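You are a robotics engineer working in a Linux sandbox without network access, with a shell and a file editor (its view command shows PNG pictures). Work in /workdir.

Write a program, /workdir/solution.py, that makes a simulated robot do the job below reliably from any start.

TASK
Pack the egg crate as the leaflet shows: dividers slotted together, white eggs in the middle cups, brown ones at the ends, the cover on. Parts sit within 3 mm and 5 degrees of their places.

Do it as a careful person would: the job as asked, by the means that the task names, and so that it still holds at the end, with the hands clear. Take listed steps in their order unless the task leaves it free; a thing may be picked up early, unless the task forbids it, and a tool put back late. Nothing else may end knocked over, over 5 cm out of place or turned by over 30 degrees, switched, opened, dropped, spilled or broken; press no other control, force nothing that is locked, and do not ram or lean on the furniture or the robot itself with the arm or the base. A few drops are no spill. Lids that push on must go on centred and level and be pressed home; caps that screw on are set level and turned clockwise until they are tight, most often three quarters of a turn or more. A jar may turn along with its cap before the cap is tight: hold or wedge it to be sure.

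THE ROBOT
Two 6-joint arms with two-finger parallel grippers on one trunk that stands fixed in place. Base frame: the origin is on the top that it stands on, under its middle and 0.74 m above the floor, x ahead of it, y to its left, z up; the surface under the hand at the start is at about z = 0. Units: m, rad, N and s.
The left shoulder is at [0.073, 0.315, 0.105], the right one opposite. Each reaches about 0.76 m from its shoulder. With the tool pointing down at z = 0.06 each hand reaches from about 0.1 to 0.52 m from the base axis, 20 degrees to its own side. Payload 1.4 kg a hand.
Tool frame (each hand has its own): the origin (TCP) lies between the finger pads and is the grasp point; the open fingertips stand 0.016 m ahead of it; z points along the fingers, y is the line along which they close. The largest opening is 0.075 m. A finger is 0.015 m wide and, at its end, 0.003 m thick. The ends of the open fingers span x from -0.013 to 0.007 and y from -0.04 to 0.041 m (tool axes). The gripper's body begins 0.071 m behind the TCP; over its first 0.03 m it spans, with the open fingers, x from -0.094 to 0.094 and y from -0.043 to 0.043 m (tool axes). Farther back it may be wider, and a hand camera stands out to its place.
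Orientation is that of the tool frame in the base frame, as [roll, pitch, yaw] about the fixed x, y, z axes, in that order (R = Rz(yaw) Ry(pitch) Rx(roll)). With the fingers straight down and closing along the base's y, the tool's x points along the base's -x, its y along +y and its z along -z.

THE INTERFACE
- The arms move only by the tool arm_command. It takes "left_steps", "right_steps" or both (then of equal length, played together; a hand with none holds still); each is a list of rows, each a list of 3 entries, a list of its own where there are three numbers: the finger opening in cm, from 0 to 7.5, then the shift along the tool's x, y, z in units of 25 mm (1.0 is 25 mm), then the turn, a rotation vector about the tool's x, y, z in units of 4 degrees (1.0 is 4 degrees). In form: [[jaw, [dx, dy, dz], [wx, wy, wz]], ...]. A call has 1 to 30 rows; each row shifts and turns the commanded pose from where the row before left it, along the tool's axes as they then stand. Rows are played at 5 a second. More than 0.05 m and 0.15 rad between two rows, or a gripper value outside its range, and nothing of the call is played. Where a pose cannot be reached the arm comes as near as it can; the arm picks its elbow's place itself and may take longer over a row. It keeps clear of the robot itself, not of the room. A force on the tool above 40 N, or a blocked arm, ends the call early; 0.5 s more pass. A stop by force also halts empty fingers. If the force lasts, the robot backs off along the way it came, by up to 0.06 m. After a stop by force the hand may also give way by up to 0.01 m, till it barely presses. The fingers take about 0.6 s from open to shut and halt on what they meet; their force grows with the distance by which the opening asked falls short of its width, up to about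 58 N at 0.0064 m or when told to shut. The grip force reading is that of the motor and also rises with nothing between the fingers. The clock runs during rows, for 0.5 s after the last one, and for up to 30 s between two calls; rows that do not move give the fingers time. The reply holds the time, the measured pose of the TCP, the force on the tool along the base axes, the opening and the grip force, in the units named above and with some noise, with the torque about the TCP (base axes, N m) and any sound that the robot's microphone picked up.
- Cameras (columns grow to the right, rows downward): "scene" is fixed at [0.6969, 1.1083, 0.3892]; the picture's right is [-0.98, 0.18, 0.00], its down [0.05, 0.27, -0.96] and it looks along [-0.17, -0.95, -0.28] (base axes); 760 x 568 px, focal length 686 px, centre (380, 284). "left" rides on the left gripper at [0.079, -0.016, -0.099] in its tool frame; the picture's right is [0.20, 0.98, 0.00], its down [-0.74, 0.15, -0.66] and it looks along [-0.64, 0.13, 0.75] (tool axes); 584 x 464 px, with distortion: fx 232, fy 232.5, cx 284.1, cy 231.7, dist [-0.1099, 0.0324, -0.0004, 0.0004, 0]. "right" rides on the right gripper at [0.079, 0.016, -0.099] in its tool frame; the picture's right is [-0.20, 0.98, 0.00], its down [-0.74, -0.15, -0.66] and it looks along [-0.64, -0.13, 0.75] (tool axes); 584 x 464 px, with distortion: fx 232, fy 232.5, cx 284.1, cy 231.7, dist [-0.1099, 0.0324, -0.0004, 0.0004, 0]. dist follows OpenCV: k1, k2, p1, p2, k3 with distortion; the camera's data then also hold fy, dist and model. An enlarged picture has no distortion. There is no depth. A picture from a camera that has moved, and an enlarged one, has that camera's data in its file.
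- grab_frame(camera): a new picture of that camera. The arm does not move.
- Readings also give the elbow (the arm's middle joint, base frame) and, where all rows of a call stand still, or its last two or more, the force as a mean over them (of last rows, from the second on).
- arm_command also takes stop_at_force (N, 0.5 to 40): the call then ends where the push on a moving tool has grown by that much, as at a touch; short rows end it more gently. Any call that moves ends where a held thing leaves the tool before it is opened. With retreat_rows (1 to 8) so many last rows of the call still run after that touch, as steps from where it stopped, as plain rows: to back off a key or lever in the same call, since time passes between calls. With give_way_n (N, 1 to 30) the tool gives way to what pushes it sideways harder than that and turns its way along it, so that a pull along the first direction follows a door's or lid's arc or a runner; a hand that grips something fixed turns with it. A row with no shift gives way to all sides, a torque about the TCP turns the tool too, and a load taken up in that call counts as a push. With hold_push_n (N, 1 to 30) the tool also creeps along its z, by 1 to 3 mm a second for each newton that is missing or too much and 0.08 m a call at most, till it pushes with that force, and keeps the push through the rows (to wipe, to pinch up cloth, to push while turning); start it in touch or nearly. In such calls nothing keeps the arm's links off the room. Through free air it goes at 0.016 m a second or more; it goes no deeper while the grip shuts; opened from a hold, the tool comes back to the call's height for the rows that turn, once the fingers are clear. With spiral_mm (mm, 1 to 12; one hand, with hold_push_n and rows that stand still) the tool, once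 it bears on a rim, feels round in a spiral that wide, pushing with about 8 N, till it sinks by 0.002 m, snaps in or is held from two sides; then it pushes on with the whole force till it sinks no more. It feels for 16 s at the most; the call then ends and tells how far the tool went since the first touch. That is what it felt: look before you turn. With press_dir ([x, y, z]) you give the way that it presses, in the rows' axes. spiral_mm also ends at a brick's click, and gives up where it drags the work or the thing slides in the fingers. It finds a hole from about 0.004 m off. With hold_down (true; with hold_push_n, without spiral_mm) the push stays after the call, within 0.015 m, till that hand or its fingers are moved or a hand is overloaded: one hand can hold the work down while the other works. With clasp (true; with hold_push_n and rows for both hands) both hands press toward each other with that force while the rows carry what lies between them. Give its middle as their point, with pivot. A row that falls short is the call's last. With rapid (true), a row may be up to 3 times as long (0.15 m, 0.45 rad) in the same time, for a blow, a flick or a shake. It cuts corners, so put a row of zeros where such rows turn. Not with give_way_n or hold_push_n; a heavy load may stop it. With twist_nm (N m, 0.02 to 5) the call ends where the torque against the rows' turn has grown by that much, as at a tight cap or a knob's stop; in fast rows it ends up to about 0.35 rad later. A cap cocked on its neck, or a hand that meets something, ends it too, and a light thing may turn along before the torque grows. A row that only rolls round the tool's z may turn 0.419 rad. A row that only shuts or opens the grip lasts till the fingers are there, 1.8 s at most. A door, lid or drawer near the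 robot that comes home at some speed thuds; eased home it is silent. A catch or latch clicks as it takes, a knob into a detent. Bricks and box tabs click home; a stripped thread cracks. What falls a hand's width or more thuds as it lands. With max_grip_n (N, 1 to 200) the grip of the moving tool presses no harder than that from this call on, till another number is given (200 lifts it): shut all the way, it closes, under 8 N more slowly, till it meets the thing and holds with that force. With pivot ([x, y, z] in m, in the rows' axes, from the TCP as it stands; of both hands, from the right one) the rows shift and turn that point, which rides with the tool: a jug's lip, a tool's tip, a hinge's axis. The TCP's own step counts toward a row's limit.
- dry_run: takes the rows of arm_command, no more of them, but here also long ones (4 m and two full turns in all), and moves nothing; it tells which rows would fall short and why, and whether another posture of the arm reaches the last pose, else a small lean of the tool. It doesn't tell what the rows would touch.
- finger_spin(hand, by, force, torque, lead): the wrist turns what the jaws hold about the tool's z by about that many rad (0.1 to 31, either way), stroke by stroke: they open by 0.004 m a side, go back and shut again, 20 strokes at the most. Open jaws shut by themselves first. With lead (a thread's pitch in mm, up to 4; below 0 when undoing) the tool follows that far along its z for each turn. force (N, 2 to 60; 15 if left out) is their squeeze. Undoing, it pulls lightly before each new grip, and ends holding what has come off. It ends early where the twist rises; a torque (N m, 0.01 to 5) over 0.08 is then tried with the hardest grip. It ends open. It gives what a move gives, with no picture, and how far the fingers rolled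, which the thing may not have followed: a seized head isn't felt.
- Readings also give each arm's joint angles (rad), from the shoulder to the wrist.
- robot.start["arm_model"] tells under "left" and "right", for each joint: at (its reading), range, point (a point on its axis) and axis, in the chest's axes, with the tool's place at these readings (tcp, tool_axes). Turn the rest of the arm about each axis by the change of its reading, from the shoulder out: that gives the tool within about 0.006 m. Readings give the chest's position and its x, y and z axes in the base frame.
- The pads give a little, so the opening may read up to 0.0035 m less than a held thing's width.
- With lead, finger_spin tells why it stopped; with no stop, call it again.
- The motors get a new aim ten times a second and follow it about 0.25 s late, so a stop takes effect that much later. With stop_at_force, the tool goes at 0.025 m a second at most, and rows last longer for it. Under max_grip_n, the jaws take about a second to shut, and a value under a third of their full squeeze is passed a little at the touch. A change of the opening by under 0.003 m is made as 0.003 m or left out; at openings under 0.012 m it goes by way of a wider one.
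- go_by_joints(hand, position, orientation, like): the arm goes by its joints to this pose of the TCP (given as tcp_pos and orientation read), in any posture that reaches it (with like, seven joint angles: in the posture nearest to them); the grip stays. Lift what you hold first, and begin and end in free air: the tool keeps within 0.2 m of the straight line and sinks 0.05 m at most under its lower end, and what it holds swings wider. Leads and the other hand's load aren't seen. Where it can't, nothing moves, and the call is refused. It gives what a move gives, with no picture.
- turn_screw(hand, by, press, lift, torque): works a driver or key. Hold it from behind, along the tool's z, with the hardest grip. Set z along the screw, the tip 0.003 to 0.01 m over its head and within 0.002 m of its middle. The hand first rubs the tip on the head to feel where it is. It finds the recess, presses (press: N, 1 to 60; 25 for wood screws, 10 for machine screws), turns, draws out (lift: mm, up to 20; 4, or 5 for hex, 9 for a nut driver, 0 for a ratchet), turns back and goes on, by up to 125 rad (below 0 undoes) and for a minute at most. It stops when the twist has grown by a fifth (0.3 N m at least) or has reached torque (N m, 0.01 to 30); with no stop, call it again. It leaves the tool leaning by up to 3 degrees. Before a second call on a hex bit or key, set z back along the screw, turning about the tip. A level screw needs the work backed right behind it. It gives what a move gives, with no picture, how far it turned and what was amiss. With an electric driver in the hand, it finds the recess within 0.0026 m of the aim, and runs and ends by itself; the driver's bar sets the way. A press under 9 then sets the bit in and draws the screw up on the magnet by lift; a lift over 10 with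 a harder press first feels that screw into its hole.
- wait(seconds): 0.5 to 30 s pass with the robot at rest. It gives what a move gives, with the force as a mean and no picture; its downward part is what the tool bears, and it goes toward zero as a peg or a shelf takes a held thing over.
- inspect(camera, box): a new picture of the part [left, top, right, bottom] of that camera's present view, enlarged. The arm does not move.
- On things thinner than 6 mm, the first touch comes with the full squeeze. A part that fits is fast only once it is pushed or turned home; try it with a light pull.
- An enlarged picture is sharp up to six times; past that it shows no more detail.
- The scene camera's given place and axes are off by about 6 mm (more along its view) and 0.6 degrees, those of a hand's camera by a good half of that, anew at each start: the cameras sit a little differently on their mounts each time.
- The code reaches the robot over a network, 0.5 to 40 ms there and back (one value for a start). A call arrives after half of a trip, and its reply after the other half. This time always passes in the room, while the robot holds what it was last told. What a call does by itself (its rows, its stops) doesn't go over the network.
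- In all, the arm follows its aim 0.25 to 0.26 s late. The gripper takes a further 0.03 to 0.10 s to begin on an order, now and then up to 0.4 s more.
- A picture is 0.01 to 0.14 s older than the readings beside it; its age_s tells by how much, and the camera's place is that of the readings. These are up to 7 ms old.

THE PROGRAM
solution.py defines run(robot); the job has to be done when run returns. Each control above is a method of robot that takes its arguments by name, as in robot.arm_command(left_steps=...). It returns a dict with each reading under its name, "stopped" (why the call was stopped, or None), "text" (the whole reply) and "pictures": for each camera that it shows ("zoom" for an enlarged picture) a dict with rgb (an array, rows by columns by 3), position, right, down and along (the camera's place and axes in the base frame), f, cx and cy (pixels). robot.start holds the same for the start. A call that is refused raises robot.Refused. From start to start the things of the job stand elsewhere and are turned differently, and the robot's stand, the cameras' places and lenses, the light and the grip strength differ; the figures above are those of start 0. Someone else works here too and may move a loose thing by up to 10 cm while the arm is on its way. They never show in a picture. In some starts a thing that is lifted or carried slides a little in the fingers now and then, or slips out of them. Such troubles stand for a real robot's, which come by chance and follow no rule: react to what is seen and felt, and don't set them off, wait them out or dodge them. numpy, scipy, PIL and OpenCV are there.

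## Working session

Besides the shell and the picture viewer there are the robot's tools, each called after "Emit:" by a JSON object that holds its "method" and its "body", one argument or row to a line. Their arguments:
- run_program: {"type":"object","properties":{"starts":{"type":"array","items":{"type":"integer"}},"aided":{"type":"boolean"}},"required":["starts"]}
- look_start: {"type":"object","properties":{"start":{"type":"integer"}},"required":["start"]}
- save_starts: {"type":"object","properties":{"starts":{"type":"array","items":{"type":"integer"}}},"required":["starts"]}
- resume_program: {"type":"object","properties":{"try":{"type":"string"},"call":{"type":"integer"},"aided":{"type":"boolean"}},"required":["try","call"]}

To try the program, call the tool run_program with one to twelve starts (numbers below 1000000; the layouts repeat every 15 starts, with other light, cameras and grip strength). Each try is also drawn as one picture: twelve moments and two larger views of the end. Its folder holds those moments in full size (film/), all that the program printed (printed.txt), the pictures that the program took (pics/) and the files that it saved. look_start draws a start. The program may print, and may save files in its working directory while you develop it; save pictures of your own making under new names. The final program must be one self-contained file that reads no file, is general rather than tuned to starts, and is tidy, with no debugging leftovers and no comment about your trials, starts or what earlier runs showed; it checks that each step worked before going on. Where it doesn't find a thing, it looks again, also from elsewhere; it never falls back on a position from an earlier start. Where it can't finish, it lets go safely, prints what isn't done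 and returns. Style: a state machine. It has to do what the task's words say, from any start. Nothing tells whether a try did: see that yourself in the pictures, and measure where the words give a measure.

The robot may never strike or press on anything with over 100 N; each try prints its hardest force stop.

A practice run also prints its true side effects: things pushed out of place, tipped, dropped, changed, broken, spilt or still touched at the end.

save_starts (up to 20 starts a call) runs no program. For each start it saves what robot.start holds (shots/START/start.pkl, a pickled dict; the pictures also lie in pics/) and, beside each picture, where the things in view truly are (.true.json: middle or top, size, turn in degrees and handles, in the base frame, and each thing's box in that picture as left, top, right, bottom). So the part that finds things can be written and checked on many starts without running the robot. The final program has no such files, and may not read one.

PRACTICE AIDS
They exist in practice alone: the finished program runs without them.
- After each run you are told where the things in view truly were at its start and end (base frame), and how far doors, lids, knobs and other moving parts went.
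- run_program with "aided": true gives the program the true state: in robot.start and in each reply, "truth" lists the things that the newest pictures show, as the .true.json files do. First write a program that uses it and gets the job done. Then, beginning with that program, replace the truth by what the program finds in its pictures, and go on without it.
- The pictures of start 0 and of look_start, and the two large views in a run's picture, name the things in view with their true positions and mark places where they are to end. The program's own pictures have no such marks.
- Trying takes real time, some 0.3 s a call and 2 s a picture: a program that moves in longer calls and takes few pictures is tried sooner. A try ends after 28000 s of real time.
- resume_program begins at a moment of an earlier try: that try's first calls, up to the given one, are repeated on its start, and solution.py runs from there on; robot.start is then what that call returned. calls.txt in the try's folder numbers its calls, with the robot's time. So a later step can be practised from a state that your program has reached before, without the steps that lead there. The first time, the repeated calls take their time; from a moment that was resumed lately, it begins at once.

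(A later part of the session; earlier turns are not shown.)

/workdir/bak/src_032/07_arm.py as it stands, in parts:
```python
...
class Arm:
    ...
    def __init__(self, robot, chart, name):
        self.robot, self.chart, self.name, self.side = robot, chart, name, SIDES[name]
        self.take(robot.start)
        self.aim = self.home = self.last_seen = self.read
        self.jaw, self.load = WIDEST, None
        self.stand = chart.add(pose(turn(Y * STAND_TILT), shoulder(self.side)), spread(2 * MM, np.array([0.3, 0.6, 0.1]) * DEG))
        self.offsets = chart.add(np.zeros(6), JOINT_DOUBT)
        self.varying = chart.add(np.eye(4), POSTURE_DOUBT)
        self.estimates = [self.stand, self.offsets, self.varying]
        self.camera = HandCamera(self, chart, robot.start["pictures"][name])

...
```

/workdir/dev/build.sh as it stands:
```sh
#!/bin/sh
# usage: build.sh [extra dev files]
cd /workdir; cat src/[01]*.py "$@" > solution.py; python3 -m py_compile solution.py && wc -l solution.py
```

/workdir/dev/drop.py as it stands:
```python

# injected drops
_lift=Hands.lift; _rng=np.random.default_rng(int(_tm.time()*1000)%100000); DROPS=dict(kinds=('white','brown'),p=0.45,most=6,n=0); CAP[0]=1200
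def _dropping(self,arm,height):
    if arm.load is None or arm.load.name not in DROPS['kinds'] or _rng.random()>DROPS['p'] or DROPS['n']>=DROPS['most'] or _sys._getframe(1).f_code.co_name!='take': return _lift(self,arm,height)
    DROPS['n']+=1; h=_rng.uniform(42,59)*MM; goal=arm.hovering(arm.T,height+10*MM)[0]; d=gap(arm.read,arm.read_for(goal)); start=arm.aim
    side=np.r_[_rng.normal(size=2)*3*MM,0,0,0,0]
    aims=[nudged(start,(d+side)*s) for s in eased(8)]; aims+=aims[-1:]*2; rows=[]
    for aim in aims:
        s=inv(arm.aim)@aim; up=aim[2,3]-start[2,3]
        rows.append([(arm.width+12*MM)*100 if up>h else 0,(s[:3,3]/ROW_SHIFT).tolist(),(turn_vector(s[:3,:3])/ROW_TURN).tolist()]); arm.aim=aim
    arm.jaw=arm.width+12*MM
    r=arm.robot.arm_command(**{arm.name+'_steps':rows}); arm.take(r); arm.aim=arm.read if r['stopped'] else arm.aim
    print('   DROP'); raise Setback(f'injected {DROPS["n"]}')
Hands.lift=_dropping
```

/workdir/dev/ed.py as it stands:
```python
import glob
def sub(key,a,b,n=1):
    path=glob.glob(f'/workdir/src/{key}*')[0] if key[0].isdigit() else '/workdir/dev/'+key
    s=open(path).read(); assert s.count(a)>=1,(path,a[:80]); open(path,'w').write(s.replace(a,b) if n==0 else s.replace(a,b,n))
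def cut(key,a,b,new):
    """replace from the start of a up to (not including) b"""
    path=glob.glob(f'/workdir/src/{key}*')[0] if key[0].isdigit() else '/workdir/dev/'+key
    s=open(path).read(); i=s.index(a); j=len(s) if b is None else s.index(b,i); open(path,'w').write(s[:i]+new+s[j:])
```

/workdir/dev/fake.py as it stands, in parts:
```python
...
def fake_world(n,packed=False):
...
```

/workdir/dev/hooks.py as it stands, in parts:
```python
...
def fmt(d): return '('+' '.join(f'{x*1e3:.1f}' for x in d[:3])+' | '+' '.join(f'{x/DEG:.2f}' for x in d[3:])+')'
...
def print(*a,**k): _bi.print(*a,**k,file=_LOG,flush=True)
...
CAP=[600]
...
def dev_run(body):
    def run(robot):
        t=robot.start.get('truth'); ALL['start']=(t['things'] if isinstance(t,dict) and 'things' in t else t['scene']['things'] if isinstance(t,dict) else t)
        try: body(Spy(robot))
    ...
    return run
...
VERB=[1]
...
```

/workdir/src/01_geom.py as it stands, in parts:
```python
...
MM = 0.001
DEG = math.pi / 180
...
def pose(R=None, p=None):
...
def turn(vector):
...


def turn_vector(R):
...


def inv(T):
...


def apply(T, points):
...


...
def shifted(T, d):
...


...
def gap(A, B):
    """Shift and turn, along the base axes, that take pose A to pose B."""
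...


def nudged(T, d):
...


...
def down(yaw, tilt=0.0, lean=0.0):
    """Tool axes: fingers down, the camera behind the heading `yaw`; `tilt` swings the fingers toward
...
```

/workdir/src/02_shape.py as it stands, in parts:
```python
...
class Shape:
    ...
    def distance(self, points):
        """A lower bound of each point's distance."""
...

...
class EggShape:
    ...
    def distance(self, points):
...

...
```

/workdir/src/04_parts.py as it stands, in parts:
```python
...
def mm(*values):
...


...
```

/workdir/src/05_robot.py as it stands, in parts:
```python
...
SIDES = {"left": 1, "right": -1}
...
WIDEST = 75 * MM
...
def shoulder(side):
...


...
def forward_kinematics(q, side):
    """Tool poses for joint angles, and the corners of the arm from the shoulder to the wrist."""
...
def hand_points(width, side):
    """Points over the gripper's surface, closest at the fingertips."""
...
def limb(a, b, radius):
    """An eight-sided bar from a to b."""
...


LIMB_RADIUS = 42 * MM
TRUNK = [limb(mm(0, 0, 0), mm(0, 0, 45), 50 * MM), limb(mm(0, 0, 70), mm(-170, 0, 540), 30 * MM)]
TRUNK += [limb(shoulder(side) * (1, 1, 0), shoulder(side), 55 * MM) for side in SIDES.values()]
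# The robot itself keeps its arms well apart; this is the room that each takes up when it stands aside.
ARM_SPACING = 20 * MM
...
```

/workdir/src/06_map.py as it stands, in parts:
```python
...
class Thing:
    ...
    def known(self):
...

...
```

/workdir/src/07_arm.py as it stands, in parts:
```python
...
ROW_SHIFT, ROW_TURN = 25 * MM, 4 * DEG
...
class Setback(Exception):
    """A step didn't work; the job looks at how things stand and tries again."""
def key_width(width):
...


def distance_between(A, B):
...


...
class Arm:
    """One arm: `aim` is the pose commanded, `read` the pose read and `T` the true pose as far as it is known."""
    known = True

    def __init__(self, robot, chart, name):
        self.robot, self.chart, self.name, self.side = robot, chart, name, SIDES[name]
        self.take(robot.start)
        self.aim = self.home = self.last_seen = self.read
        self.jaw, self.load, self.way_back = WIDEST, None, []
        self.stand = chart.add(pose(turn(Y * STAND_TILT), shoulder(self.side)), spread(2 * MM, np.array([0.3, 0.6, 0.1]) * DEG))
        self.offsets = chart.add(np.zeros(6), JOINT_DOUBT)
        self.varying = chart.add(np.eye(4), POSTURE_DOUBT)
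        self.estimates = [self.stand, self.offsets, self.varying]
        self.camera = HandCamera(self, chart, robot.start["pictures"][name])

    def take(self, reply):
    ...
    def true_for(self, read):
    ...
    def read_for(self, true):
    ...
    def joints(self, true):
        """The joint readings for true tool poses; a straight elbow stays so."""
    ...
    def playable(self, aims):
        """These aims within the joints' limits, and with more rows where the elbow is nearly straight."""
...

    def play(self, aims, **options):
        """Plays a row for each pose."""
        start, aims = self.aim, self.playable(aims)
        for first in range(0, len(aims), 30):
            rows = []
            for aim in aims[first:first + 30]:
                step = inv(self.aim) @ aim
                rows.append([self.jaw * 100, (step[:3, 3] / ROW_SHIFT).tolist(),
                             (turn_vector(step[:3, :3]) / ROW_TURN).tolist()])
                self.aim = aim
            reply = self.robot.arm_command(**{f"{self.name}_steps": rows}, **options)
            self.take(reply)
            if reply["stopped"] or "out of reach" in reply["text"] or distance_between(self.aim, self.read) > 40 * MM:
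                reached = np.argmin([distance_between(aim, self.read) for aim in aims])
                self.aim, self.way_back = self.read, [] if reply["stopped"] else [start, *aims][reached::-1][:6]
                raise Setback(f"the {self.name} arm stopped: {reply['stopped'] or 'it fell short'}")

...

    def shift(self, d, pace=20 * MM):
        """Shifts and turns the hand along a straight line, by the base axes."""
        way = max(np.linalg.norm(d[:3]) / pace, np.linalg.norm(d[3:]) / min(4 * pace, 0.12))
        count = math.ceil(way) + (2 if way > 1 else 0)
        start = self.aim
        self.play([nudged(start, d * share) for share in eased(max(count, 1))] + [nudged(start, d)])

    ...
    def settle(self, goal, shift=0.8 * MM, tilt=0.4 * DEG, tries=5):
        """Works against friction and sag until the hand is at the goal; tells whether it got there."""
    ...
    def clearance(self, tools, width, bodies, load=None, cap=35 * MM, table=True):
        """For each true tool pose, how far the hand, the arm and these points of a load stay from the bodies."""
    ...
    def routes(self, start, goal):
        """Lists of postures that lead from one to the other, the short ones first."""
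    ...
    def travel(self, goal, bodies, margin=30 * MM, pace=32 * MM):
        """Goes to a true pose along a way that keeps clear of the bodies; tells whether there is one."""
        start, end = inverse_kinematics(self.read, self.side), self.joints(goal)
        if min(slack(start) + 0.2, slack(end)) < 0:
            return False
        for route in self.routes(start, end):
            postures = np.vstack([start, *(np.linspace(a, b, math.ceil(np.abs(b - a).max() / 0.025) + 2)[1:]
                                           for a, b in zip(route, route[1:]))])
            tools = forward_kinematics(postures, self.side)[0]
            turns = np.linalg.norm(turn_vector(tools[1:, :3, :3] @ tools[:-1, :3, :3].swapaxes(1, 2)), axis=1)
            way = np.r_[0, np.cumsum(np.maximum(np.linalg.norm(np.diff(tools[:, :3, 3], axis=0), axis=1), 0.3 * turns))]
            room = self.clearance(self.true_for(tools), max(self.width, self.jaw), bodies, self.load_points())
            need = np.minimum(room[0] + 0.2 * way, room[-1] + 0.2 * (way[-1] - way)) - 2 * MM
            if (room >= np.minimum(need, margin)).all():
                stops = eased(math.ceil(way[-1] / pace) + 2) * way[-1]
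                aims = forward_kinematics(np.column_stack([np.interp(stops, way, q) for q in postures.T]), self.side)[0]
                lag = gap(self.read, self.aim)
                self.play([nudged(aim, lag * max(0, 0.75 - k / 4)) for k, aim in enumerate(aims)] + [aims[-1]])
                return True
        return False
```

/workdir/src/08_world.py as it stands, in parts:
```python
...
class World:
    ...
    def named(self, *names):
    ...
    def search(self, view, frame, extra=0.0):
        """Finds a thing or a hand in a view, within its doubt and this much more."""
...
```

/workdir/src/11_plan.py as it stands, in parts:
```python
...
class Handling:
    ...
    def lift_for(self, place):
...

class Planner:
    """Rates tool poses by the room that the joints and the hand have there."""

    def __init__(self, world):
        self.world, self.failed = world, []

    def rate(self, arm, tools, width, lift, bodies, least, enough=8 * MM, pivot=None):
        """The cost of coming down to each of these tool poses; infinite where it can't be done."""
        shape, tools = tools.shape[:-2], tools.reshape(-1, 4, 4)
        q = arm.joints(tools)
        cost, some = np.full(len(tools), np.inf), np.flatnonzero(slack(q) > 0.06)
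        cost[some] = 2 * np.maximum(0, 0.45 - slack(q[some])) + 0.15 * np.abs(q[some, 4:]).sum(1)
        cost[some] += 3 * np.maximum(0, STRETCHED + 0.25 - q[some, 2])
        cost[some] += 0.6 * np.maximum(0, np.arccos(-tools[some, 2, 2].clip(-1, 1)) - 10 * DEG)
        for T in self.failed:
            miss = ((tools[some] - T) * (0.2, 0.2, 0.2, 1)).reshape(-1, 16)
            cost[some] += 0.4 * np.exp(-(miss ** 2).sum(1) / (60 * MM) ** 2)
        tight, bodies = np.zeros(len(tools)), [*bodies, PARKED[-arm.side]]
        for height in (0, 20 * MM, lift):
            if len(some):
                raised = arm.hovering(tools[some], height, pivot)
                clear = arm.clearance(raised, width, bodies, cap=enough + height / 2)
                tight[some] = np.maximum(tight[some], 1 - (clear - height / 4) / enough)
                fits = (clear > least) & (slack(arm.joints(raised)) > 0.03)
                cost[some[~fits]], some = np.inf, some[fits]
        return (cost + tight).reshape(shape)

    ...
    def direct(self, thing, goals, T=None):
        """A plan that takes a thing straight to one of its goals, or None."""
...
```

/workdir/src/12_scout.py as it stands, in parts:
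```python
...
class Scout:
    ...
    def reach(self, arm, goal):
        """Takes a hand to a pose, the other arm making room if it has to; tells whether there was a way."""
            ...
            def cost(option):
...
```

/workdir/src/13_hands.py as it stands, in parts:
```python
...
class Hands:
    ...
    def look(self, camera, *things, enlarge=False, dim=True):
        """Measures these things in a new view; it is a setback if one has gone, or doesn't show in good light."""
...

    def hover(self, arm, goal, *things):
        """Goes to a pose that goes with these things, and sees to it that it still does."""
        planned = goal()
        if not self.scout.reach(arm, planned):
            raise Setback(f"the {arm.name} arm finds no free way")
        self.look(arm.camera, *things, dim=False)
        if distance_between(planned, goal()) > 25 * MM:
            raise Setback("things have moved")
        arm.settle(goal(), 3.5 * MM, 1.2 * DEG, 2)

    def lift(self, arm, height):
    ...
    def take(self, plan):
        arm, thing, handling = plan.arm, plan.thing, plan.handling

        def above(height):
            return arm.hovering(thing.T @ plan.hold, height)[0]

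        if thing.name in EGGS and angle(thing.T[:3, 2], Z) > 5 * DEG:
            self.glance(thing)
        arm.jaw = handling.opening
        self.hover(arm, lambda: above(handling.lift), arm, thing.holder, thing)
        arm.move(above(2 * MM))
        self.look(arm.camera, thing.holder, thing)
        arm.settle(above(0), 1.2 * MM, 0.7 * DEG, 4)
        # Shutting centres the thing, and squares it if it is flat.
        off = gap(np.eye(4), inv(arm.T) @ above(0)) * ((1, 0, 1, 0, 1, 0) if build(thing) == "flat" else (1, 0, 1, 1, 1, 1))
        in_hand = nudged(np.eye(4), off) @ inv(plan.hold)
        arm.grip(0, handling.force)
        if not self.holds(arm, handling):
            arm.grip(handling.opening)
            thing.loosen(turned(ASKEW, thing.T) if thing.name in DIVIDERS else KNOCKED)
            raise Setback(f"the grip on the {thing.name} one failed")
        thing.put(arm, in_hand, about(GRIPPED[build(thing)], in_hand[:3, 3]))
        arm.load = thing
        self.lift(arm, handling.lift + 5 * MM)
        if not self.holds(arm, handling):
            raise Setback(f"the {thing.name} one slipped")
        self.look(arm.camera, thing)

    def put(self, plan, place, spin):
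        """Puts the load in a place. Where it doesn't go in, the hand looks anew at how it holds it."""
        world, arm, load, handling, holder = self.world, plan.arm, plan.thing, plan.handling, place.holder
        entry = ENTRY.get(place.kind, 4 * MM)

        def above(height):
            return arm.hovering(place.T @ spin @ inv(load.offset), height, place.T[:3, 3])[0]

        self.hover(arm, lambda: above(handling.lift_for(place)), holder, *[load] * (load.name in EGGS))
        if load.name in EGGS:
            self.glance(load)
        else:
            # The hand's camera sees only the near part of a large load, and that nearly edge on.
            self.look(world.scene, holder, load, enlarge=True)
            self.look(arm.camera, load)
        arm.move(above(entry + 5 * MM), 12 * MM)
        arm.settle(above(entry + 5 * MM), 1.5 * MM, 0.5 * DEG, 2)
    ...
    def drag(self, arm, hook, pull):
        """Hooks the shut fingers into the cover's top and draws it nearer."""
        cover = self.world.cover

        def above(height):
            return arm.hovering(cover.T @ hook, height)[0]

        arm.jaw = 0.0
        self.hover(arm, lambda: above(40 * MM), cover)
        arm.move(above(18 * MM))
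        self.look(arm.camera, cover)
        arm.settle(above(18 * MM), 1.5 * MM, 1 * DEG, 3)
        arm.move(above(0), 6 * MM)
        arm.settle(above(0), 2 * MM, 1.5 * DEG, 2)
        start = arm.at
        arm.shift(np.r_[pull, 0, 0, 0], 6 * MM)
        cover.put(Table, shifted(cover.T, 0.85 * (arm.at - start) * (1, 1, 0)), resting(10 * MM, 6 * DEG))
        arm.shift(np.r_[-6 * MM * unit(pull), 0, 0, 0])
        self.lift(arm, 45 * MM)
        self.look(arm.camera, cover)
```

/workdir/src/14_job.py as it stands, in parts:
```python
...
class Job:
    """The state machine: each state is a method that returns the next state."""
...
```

```bash
cd /workdir; cat > dev/exp17.py <<'EOF'
VERB[0]=0; CAP[0]=2000
def _body(robot):
    job=Job(robot); w=job.world; L,R=w.arms
    q=np.array([1.57,-0.45,2.24,1.11,0.09,-1.6]); T=forward_kinematics(q,1)[0]
    def raw(aims):
        rows=[]; A=L.aim
        for B in aims:
            s=inv(A)@B; rows.append([7.5,(s[:3,3]/ROW_SHIFT).tolist(),(turn_vector(s[:3,:3])/ROW_TURN).tolist()]); A=B
        r=robot.arm_command(left_steps=rows); L.take(r); L.aim=A
        _bi.print([k+' '+str(v) for k,v in r.items() if 'reach' in k],r['stopped'],[fmt(gap(L.read,a)) for a in aims[-6:]])
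        return r
    T0=shifted(T,Y*.06+Z*.03); L.travel(L.true_for(T0),[]); A0=L.aim
    aims=[shifted(A0,-Y*.02*k) for k in range(1,7)]
    r=raw(aims); import re
    _bi.print(r['text'][:700])
    k=int(re.search(r'row (\d+)',r['text'])[1]); L.aim=aims[k-1]
    raw([L.aim]*2)
    raw([A0,*aims][k-1::-1]+[A0]*2)
    L.travel(L.true_for(shifted(A0,Y*.1)),[]); A0=L.aim
    aims=[A0@pose(turn(Z*-.14*k)) for k in range(1,9)]
    r=raw(aims); k=int(re.search(r'row (\d+)',r['text'])[1]); L.aim=aims[k-1]
    raw([L.aim]*2)
    raw([A0,*aims][k-1::-1]+[A0]*2)
run=dev_run(_body)
EOF
sh dev/build.sh dev/hooks.py dev/exp17.py
```

```text
2513 solution.py
```

Emit:
{"method": "run_program", "body": {
  "starts": [0],
  "aided": true
}}

```text
start 0: the program ran to its end; ended at 17 s after 9 calls; force stops 0; side effects: none; picture: runs/044_start0/film.png
truly, at the start (base frame, m): egg crate middle [0.414, 0.224, 0.014], turned 123.0 degrees; long divider middle [0.619, 0.4, 0.019], turned -135.0 degrees; short divider middle [0.555, 0.463, 0.019], turned -135.0 degrees; short divider middle [0.587, 0.431, 0.019], turned -135.0 degrees; brown hen egg middle [0.247, -0.021, 0.038], turned -135.0 degrees; white hen egg middle [0.302, 0.035, 0.038], turned -135.0 degrees; brown hen egg middle [0.192, -0.076, 0.038], turned -135.0 degrees; brown hen egg middle [0.247, 0.09, 0.038], turned -135.0 degrees; white hen egg middle [0.136, -0.021, 0.038], turned -135.0 degrees; brown hen egg middle [0.192, 0.035, 0.038], turned -135.0 degrees; crate cover middle [0.762, 0.174, 0.047], turned -95.0 degrees; leaflet middle [0.516, -0.177, 0.133], turned -133.0 degrees
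truly, at the end (base frame, m): egg crate middle [0.414, 0.224, 0.014], turned 123.0 degrees; long divider middle [0.619, 0.4, 0.019], turned -135.0 degrees; short divider middle [0.555, 0.463, 0.019], turned -135.0 degrees; short divider middle [0.587, 0.431, 0.019], turned -135.0 degrees; brown hen egg middle [0.247, -0.021, 0.038], turned -135.0 degrees; white hen egg middle [0.302, 0.035, 0.038], turned -135.0 degrees; brown hen egg middle [0.192, -0.076, 0.038], turned -135.0 degrees; brown hen egg middle [0.247, 0.09, 0.038], turned -135.0 degrees; white hen egg middle [0.136, -0.021, 0.038], turned -135.0 degrees; brown hen egg middle [0.192, 0.035, 0.038], turned -135.0 degrees; crate cover middle [0.762, 0.174, 0.047], turned -95.0 degrees; leaflet middle [0.516, -0.177, 0.133], turned -133.0 degrees
["left hand out of reach, approached as far as the arm can row 4 (row 4: the arm would meet the robot's body; short by 0.012 m and 0.0 rad)"] None ['(0.2 44.4 -1.0 | -0.27 0.05 0.18)', '(0.2 24.4 -1.0 | -0.27 0.05 0.18)', '(0.2 4.4 -1.0 | -0.27 0.05 0.18)', '(0.2 -15.6 -1.0 | -0.27 0.05 0.18)', '(0.2 -35.6 -1.0 | -0.27 0.05 0.18)', '(0.2 -55.6 -1.0 | -0.27 0.05 0.18)']
t: 9.0
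left_tcp_pos: [0.0888, 0.4485, 0.0753]
left_orientation: [-3.133, 0.089, 0.026]
left_ft_force: [0.2, 0.5, 0.7]
left_wrist_torque: [0.01, 0.0, -0.02]
left_grip_width: 0.075
left_grasp_force: 0.1
left_joint angles: [-1.571, -0.497, 0.0, 2.381, 1.251, 1.66, 1.595]
left_elbow: [0.0601, 0.1941, 0.337]
left hand out of reach, approached as far as the arm can: row 4 (row 4: the arm would meet the robot's body; short by 0.012 m and 0.0 rad)
right_tcp_pos: [0.2983, -0.2433, 0.1272]
right_orientation: [3.138, -0.012, 3.14]
right_ft_force: [-0.3, -0.5, -0.6]
right_wrist_torque: [0.01, 0.04, 0.02]
right_grip_width: 0.075
right_grasp_force: 0.0
right_joint angles: [0.195, 0.07, 0.0, 1.747, 1.335, 
[] None ['(0.2 -15.6 -1.0 | -0.27 0.05 0.18)', '(0.2 -15.6 -1.0 | -0.27 0.05 0.18)']
[] None ['(0.2 -70.5 -0.1 | 0.31 0.06 0.01)', '(0.2 -50.5 -0.1 | 0.31 0.06 0.01)', '(0.2 -30.5 -0.1 | 0.31 0.06 0.01)', '(0.2 -10.5 -0.1 | 0.31 0.06 0.01)', '(0.2 -10.5 -0.1 | 0.31 0.06 0.01)', '(0.2 -10.5 -0.1 | 0.31 0.06 0.01)']
['left hand out of reach, approached as far as the arm can row 4 (row 4: joint 6 at its end (1 is at the shoulder); short by 0.001 m and 0.122 rad)'] None ['(2.5 -13.2 1.3 | 0.21 0.02 -1.16)', '(2.5 -13.2 1.3 | 0.93 0.03 6.83)', '(2.5 -13.2 1.3 | 1.65 0.04 14.82)', '(2.5 -13.2 1.3 | 2.37 0.06 22.81)', '(2.5 -13.2 1.3 | 3.08 0.07 30.80)', '(2.5 -13.2 1.3 | 3.80 0.08 38.79)']
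[] None ['(2.4 -13.2 1.3 | 0.93 0.03 6.83)', '(2.4 -13.2 1.3 | 0.93 0.03 6.83)']
[] None ['(-0.4 -12.1 0.1 | 2.68 -0.00 30.54)', '(-0.4 -12.1 0.1 | 1.96 0.01 22.56)', '(-0.4 -12.1 0.1 | 1.25 0.03 14.57)', '(-0.4 -12.1 0.1 | 0.53 0.04 6.58)', '(-0.4 -12.1 0.1 | 0.53 0.04 6.58)', '(-0.4 -12.1 0.1 | 0.53 0.04 6.58)']
```

```bash
cd /workdir; cat > /tmp/e.py <<'EOF'
exec(open('/workdir/dev/ed.py').read())
cut('07','    def play(self, aims','    def shift(self, d','''    def rows(self, aims):
        """The arguments of a call that leads through these aims."""
        steps = [inv(a) @ b for a, b in zip([self.aim, *aims], aims)]
        return {f"{self.name}_steps": [[self.jaw * 100, (step[:3, 3] / ROW_SHIFT).tolist(),
                                        (turn_vector(step[:3, :3]) / ROW_TURN).tolist()] for step in steps]}

    def barred(self, aims):
        """Asks the robot whether it would halt on this way, to keep clear of itself."""
        return "would meet" in self.robot.dry_run(**self.rows(aims[::-(len(aims) // 30 + 1)][::-1]))["text"]

    def play(self, aims, **options):
        """Plays a row for each pose."""
        aims = self.playable(aims)
        for first in range(0, len(aims), 30):
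            some = aims[first:first + 30]
            reply = self.robot.arm_command(**self.rows(some), **options)
            self.take(reply)
            reached = int(np.argmin([distance_between(aim, self.read) for aim in some]))
            self.aim, self.trail = some[-1], (self.trail + some[:reached + 1])[-40:]
            if reply["stopped"] or "out of reach" in reply["text"] or distance_between(self.aim, self.read) > 40 * MM:
                self.aim, self.halted = self.read, True
                self.refused.append(self.true_for(aims[-1]))
                raise Setback(f"the {self.name} arm stopped: {reply['stopped'] or 'it fell short'}")

    def back_off(self):
        """After a halt, goes back a little along the way it came; tells whether it did."""
        halted, self.halted, way = self.halted, False, [self.aim]
        for aim in self.trail[::-1] if halted else ():
            if len(way) < 5 and min(distance_between(aim, passed) for passed in way) > 12 * MM:
                way.append(aim)
        if len(way) > 1:
            self.play(way[1:] + way[-1:])
        return len(way) > 1

''')
sub('07','''        self.jaw, self.load, self.way_back = WIDEST, None, []
''','''        self.jaw, self.load = WIDEST, None
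        self.trail, self.halted, self.refused = [self.aim], False, []
''')
sub('07','''`read` the pose read and `T` the true pose as far as it is known."""''','''`read` the pose read and `T` the true pose as far as it is known.
    `refused` are true poses that it couldn't get to."""''')
sub('07','''        for route in self.routes(start, end):
''','''        barred = 0
        for route in self.routes(start, end):
''')
sub('07','''                self.play([nudged(aim, lag * max(0, 0.75 - k / 4)) for k, aim in enumerate(aims)] + [aims[-1]])
                return True
        return False''','''                aims = [nudged(aim, lag * max(0, 0.75 - k / 4)) for k, aim in enumerate(aims)] + [aims[-1]]
                if not self.barred(aims):
                    self.play(aims)
                    return True
                barred += 1
                if barred > 5:
                    break
        return False''')
sub('11','''        for T in self.failed:
            miss = ((tools[some] - T) * (0.2, 0.2, 0.2, 1)).reshape(-1, 16)
            cost[some] += 0.4 * np.exp(-(miss ** 2).sum(1) / (60 * MM) ** 2)
''','''        cost[some] += 0.4 * likeness(tools[some], self.failed, 60 * MM)
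''')
sub('11','''                tight[some] = np.maximum(tight[some], 1 - (clear - height / 4) / enough)
''','''                tight[some] = np.maximum(tight[some], 1 - (clear - height / 4) / enough)
                cost[some] += 2 * likeness(raised, arm.refused, 50 * MM)
''')
sub('11','''class Planner:''','''def likeness(tools, others, scale):
    """For each tool pose, about how many of the others lie within this scale of it."""
    miss = (tools[:, None] - np.reshape(others, (-1, 4, 4))) * (0.2, 0.2, 0.2, 1)
    return np.exp(-(miss ** 2).sum((2, 3)) / scale ** 2).sum(1)


class Planner:''')
sub('13','''    def hover(self, arm, goal, *things):
        """Goes to a pose that goes with these things, and sees to it that it still does."""
        planned = goal()
        if not self.scout.reach(arm, planned):
            raise Setback(f"the {arm.name} arm finds no free way")
        self.look(arm.camera, *things, dim=False)
        if distance_between(planned, goal()) > 25 * MM:
            raise Setback("things have moved")
        arm.settle(goal(), 3.5 * MM, 1.2 * DEG, 2)
''','''    def hover(self, arm, above, height, *things):
        """Goes to a height over a pose that goes with these things, and sees to it that it still does
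        and that the robot would let the hand come down."""
        planned = above(height)
        if self.scout.reach(arm, planned):
            self.look(arm.camera, *things, dim=False)
            if distance_between(planned, above(height)) > 25 * MM:
                raise Setback("things have moved")
            if not arm.barred([arm.read_for(above(share * height)) for share in (1, 0.5, 0, -0.05)]):
                arm.settle(above(height), 3.5 * MM, 1.2 * DEG, 2)
                return
        arm.refused.append(above(0))
        raise Setback(f"the {arm.name} arm finds no free way")
''')
sub('13','self.hover(arm, lambda: above(handling.lift), arm,','self.hover(arm, above, handling.lift, arm,')
sub('13','self.hover(arm, lambda: above(handling.lift_for(place)), holder','self.hover(arm, above, handling.lift_for(place), holder')
sub('13','self.hover(arm, lambda: above(40 * MM), cover)','self.hover(arm, above, 40 * MM, cover)')
sub('05','''TRUNK += [limb(shoulder(side) * (1, 1, 0), shoulder(side), 55 * MM) for side in SIDES.values()]
''','''TRUNK += [limb(shoulder(side) * (1, 1, 0), shoulder(side), 55 * MM) for side in SIDES.values()]
''')
EOF
python3 /tmp/e.py; grep -n "def hname" dev/*.py | head -2; cat > dev/t17.py <<'EOF'
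exec(open('/workdir/dev/fake.py').read())
for n in range(15):
    w=fake_world(n,1); P=Planner(w); out=[]
    for e in w.named('brown','white'):
        goals=[(g,0) for g in w.goals if g.kind==e.name]
        p=P.direct(e,goals)
        if not p: out.append('None'); continue
        T=(e.T@p.hold)[None]; c=p.arm.clearance(T,p.handling.opening,TRUNK,table=False,cap=.099)[0]
        q=p.arm.joints(T); C=forward_kinematics(q,p.arm.side)[1][0]
        u=limb(C[0],C[1],LIMB_RADIUS).distance(apply(T[0],hand_points(key_width(p.handling.opening),p.arm.side)),.099).min()
        out.append(f"{p.arm.name[0]}{p.cost:.1f}/{c*1e3:.0f}/{u*1e3:.0f}")
    print(n,*out)
EOF
python3 dev/t17.py
```

```text
dev/fake.py:35:def hname(h): return [k for k,v in globals().items() if v is h and k.startswith('BY')][0]
0 l0.8/99/99 l1.0/99/99 l0.8/80/99 l0.8/99/80 l1.0/25/99 l0.8/84/94
1 l0.9/99/99 l1.1/99/93 l0.9/48/99 l0.9/61/50 l1.4/14/99 l0.9/65/66
2 l0.9/76/99 l1.1/99/99 l0.9/45/99 l0.9/99/87 l1.1/20/99 l0.9/42/99
3 l1.0/93/99 l1.2/99/93 r7.7/7/8 l1.0/39/38 l1.4/14/99 l1.0/61/56
4 l0.9/99/99 l1.1/99/93 l0.9/48/99 l0.9/61/50 l1.3/12/99 l0.9/65/66
5 l0.8/99/99 l1.1/99/93 l0.9/29/99 l0.8/16/17 l1.3/14/99 l0.8/65/66
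6 l1.0/93/99 l1.2/99/93 l1.0/48/99 l1.0/13/12 l1.4/14/99 l1.0/61/56
7 l0.9/76/99 l1.1/99/99 l0.9/45/99 l0.9/96/83 l1.1/20/99 l0.9/44/99
8 r5.8/99/99 r1.1/99/97 r2.0/99/99 r0.9/51/47 r1.1/15/9 r0.9/23/21
9 l0.8/76/99 l1.1/99/99 l0.8/45/99 None l1.1/20/99 l0.8/42/99
10 l0.9/99/99 l1.2/99/99 None l0.9/86/75 l1.2/25/99 l0.9/83/92
11 l0.7/52/48 l1.0/23/21 l1.3/17/99 l0.8/24/27 l1.4/12/10 l0.7/13/16
12 l0.9/93/99 l1.2/99/93 l1.0/18/99 l0.9/39/38 l1.4/14/99 l0.9/61/56
13 l0.8/76/99 l1.0/99/99 r1.4/22/19 l0.7/99/87 l1.0/20/99 l0.7/42/99
14 l0.8/99/99 l1.0/99/93 None l4.3/99/84 l1.3/12/99 l0.8/65/66
```

```bash
cd /workdir; grep -h "arm stopped" runs/0[0-3]*/log.txt | sed 's/[0-9]\+/#/g' | sort | uniq -c | sort -rn | cut -c1-250
```

```text
    396 Setback: the left arm stopped: it fell short.
     13 Setback: the right arm stopped: it fell short.
      9 Setback: the left arm stopped: stopped in row # (left hand): the held thing left the tool; the commanded pose is now the measured one.
      1 Setback: the right arm stopped: stopped in row # (right hand): the arm was blocked; the commanded pose is now the measured one.
      1 Setback: the right arm stopped: stopped in row # (right hand): the arm was blocked (hand on something outside); the commanded pose is now the measured one.
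      1 Setback: the left arm stopped: stopped in row # (left hand): the force on the tool passed its limit at # N (the readings are from after the stop); the commanded pose is now the measured one.
```

```bash
cd /workdir; cat > /tmp/e.py <<'EOF'
exec(open('/workdir/dev/ed.py').read())
sub('07','''                self.aim, self.halted = self.read, True
                self.refused.append(self.true_for(aims[-1]))
''','''                self.aim, self.halted = self.read, "left the tool" not in (reply["stopped"] or "")
                self.refused += [self.true_for(aims[-1])] * self.halted
''')
cut('07','    def back_off(','    def shift(self, d','''    def back_off(self):
        """Goes back a little along the way it came if something has halted it; tells whether it did."""
        way = [self.aim]
        while self.halted and self.trail and len(way) < 5:
            aim = self.trail.pop()
            if min(distance_between(aim, passed) for passed in way) > 12 * MM:
                way.append(aim)
        self.halted = False
        if len(way) > 1:
            self.play(way[1:] + way[-1:])
        return len(way) > 1

''')
sub('05','limb(mm(0, 0, 0), mm(0, 0, 45), 50 * MM), limb(mm(0, 0, 70), mm(-170, 0, 540), 30 * MM)]','limb(mm(0, 0, 0), mm(0, 0, 45), 53 * MM), limb(mm(0, 0, 70), mm(-170, 0, 540), 34 * MM)]')
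sub('05','shoulder(side), 55 * MM) for side','shoulder(side), 59 * MM) for side')
EOF
python3 /tmp/e.py; python3 dev/t17.py; sh dev/build.sh dev/hooks.py dev/drop.py dev/job.py
```

```text
0 l0.8/99/99 l1.0/99/99 l0.8/77/99 l0.8/99/80 l1.0/23/99 l0.8/82/94
1 l0.9/99/99 l1.1/99/93 l0.9/45/99 l0.9/57/50 l1.4/10/99 l0.9/62/66
2 l0.9/73/99 l1.1/99/99 l0.9/43/99 l0.9/99/87 l1.1/18/99 l0.9/39/99
3 l1.0/90/99 l1.2/99/93 r8.1/3/8 l1.0/36/38 l1.4/10/99 l1.0/57/56
4 l0.9/99/99 l1.1/99/93 l0.9/45/99 l0.9/57/50 l1.3/10/99 l0.9/62/66
5 l0.8/99/99 l1.1/99/93 l0.9/26/99 l0.9/40/44 l1.3/10/99 l0.8/62/66
6 l1.0/90/99 l1.2/99/93 l1.0/45/99 l1.0/11/12 l1.4/10/99 l1.0/57/56
7 l0.9/73/99 l1.1/99/99 l0.9/43/99 l0.9/93/83 l1.1/18/99 l0.9/41/99
8 r5.8/99/99 r1.1/99/97 r2.0/99/99 r0.9/47/47 r1.2/18/18 r0.9/21/21
9 l0.8/73/99 l1.1/99/99 l0.8/43/99 None l1.1/18/99 l0.8/39/99
10 l0.9/99/99 l1.2/99/99 None l0.9/83/75 l1.2/23/99 l0.9/80/92
11 l0.7/49/48 l1.0/21/21 l1.3/14/99 l0.8/20/27 l1.9/8/10 l0.7/10/16
12 l0.9/90/99 l1.2/99/93 l1.0/15/99 l0.9/36/38 l1.4/10/99 l0.9/57/56
13 l0.8/73/99 l1.0/99/99 r1.4/18/19 l0.7/99/87 l1.0/18/99 l0.7/39/99
14 l0.8/99/99 l1.0/99/93 None l4.3/99/84 l1.3/10/99 l0.8/62/66
2586 solution.py
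```

Emit:
{"method": "run_program", "body": {
  "starts": [37,41,44],
  "aided": true
}}

```text
start 37: the program ran to its end; ended at 730 s after 534 calls; force stops 0; side effects: none; picture: runs/045_start37/film.png
truly, at the start (base frame, m): egg crate middle [0.435, 0.182, 0.014], turned 41.0 degrees; long divider middle [0.583, 0.364, 0.019], turned -135.0 degrees; short divider middle [0.52, 0.428, 0.019], turned -135.0 degrees; short divider middle [0.552, 0.396, 0.019], turned -135.0 degrees; brown hen egg middle [0.211, -0.056, 0.038], turned -135.0 degrees; white hen egg middle [0.267, -0.001, 0.038], turned -135.0 degrees; brown hen egg middle [0.156, -0.111, 0.038], turned -135.0 degrees; brown hen egg middle [0.211, 0.054, 0.038], turned -135.0 degrees; white hen egg middle [0.101, -0.056, 0.038], turned -135.0 degrees; brown hen egg middle [0.156, -0.001, 0.038], turned -135.0 degrees; crate cover middle [0.774, 0.342, 0.047], turned 122.0 degrees; leaflet middle [0.525, -0.143, 0.133], turned -131.0 degrees
truly, at the end (base frame, m): egg crate middle [0.435, 0.182, 0.014], turned 41.0 degrees; long divider middle [0.435, 0.181, 0.024], turned -139.0 degrees; short divider middle [0.458, 0.201, 0.024], turned 131.0 degrees; short divider middle [0.413, 0.162, 0.024], turned 131.0 degrees; brown hen egg middle [0.461, 0.244, 0.041], turned -79.0 degrees; white hen egg middle [0.455, 0.159, 0.041], turned 52.0 degrees; brown hen egg middle [0.41, 0.12, 0.041], turned -63.0 degrees; brown hen egg middle [0.37, 0.165, 0.041], turned -79.0 degrees; white hen egg middle [0.416, 0.204, 0.041], turned 162.0 degrees; brown hen egg middle [0.5, 0.199, 0.041], turned -60.0 degrees; crate cover middle [0.436, 0.181, 0.058], turned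 -139.0 degrees; leaflet middle [0.525, -0.143, 0.133], turned -131.0 degrees
setbacks 4 reseats 2 open [] calls 534 cpu 144

start 41: the program ran to its end; ended at 617 s after 468 calls; force stops 0; side effects: none; picture: runs/045_start41/film.png
truly, at the start (base frame, m): egg crate middle [0.334, 0.289, 0.014], turned -134.0 degrees; long divider middle [0.513, 0.506, 0.019], turned -135.0 degrees; short divider middle [0.449, 0.569, 0.019], turned -135.0 degrees; short divider middle [0.481, 0.537, 0.019], turned -135.0 degrees; brown hen egg middle [0.141, 0.086, 0.038], turned -135.0 degrees; white hen egg middle [0.196, 0.141, 0.038], turned -135.0 degrees; brown hen egg middle [0.086, 0.03, 0.038], turned -135.0 degrees; brown hen egg middle [0.141, 0.196, 0.038], turned -135.0 degrees; white hen egg middle [0.03, 0.086, 0.038], turned -135.0 degrees; brown hen egg middle [0.086, 0.141, 0.038], turned -135.0 degrees; crate cover middle [0.635, 0.395, 0.047], turned -13.0 degrees; leaflet middle [0.372, -0.007, 0.133], turned -141.0 degrees
truly, at the end (base frame, m): egg crate middle [0.334, 0.289, 0.014], turned -134.0 degrees; long divider middle [0.334, 0.289, 0.024], turned -134.0 degrees; short divider middle [0.355, 0.31, 0.024], turned 136.0 degrees; short divider middle [0.313, 0.267, 0.024], turned 136.0 degrees; brown hen egg middle [0.354, 0.353, 0.041], turned -83.0 degrees; white hen egg middle [0.355, 0.268, 0.041], turned -89.0 degrees; brown hen egg middle [0.314, 0.225, 0.041], turned 107.0 degrees; brown hen egg middle [0.142, 0.196, 0.038], turned -131.0 degrees; white hen egg middle [0.312, 0.31, 0.041], turned 1.0 degrees; brown hen egg middle [0.271, 0.266, 0.041], turned -89.0 degrees; crate cover middle [0.635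, 0.395, 0.047], turned -13.0 degrees; leaflet middle [0.373, -0.007, 0.133], turned -141.0 degrees
setbacks 11 reseats 0 open ['brown', 'cover'] calls 468 cpu 143

start 44: the program ran to its end; ended at 866 s after 524 calls; force stops 0; side effects: none; picture: runs/045_start44/film.png
truly, at the start (base frame, m): egg crate middle [0.357, 0.267, 0.014], turned -80.0 degrees; long divider middle [0.583, 0.435, 0.019], turned -135.0 degrees; short divider middle [0.52, 0.499, 0.019], turned -135.0 degrees; short divider middle [0.552, 0.467, 0.019], turned -135.0 degrees; brown hen egg middle [0.211, 0.015, 0.038], turned -135.0 degrees; white hen egg middle [0.267, 0.07, 0.038], turned -135.0 degrees; brown hen egg middle [0.0, -0.13, 0.021], turned -145.0 degrees; brown hen egg middle [0.243, 0.188, 0.021], turned 21.0 degrees; white hen egg middle [0.101, 0.015, 0.038], turned -135.0 degrees; brown hen egg middle [0.156, 0.07, 0.038], turned -135.0 degrees; crate cover middle [0.752, 0.213, 0.047], turned 165.0 degrees; leaflet middle [0.48, -0.094, 0.133], turned -134.0 degrees
truly, at the end (base frame, m): egg crate middle [0.357, 0.267, 0.014], turned -80.0 degrees; long divider middle [0.357, 0.267, 0.024], turned 100.0 degrees; short divider middle [0.362, 0.237, 0.024], turned -170.0 degrees; short divider middle [0.351, 0.296, 0.024], turned -170.0 degrees; brown hen egg middle [0.211, 0.015, 0.038], turned -135.0 degrees; white hen egg middle [0.327, 0.262, 0.041], turned -120.0 degrees; brown hen egg middle [0.16, -0.038, 0.039], turned 170.0 degrees; brown hen egg middle [0.206, 0.123, 0.039], turned -142.0 degrees; white hen egg middle [0.054, 0.053, 0.021], turned 11.0 degrees; brown hen egg middle [0.156, 0.07, 0.038], turned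 -135.0 degrees; crate cover middle [0.752, 0.213, 0.047], turned 165.0 degrees; leaflet middle [0.48, -0.094, 0.133], turned -134.0 degrees
setbacks 14 reseats 0 open ['brown', 'brown', 'white', 'brown', 'brown', 'cover'] calls 524 cpu 193
```

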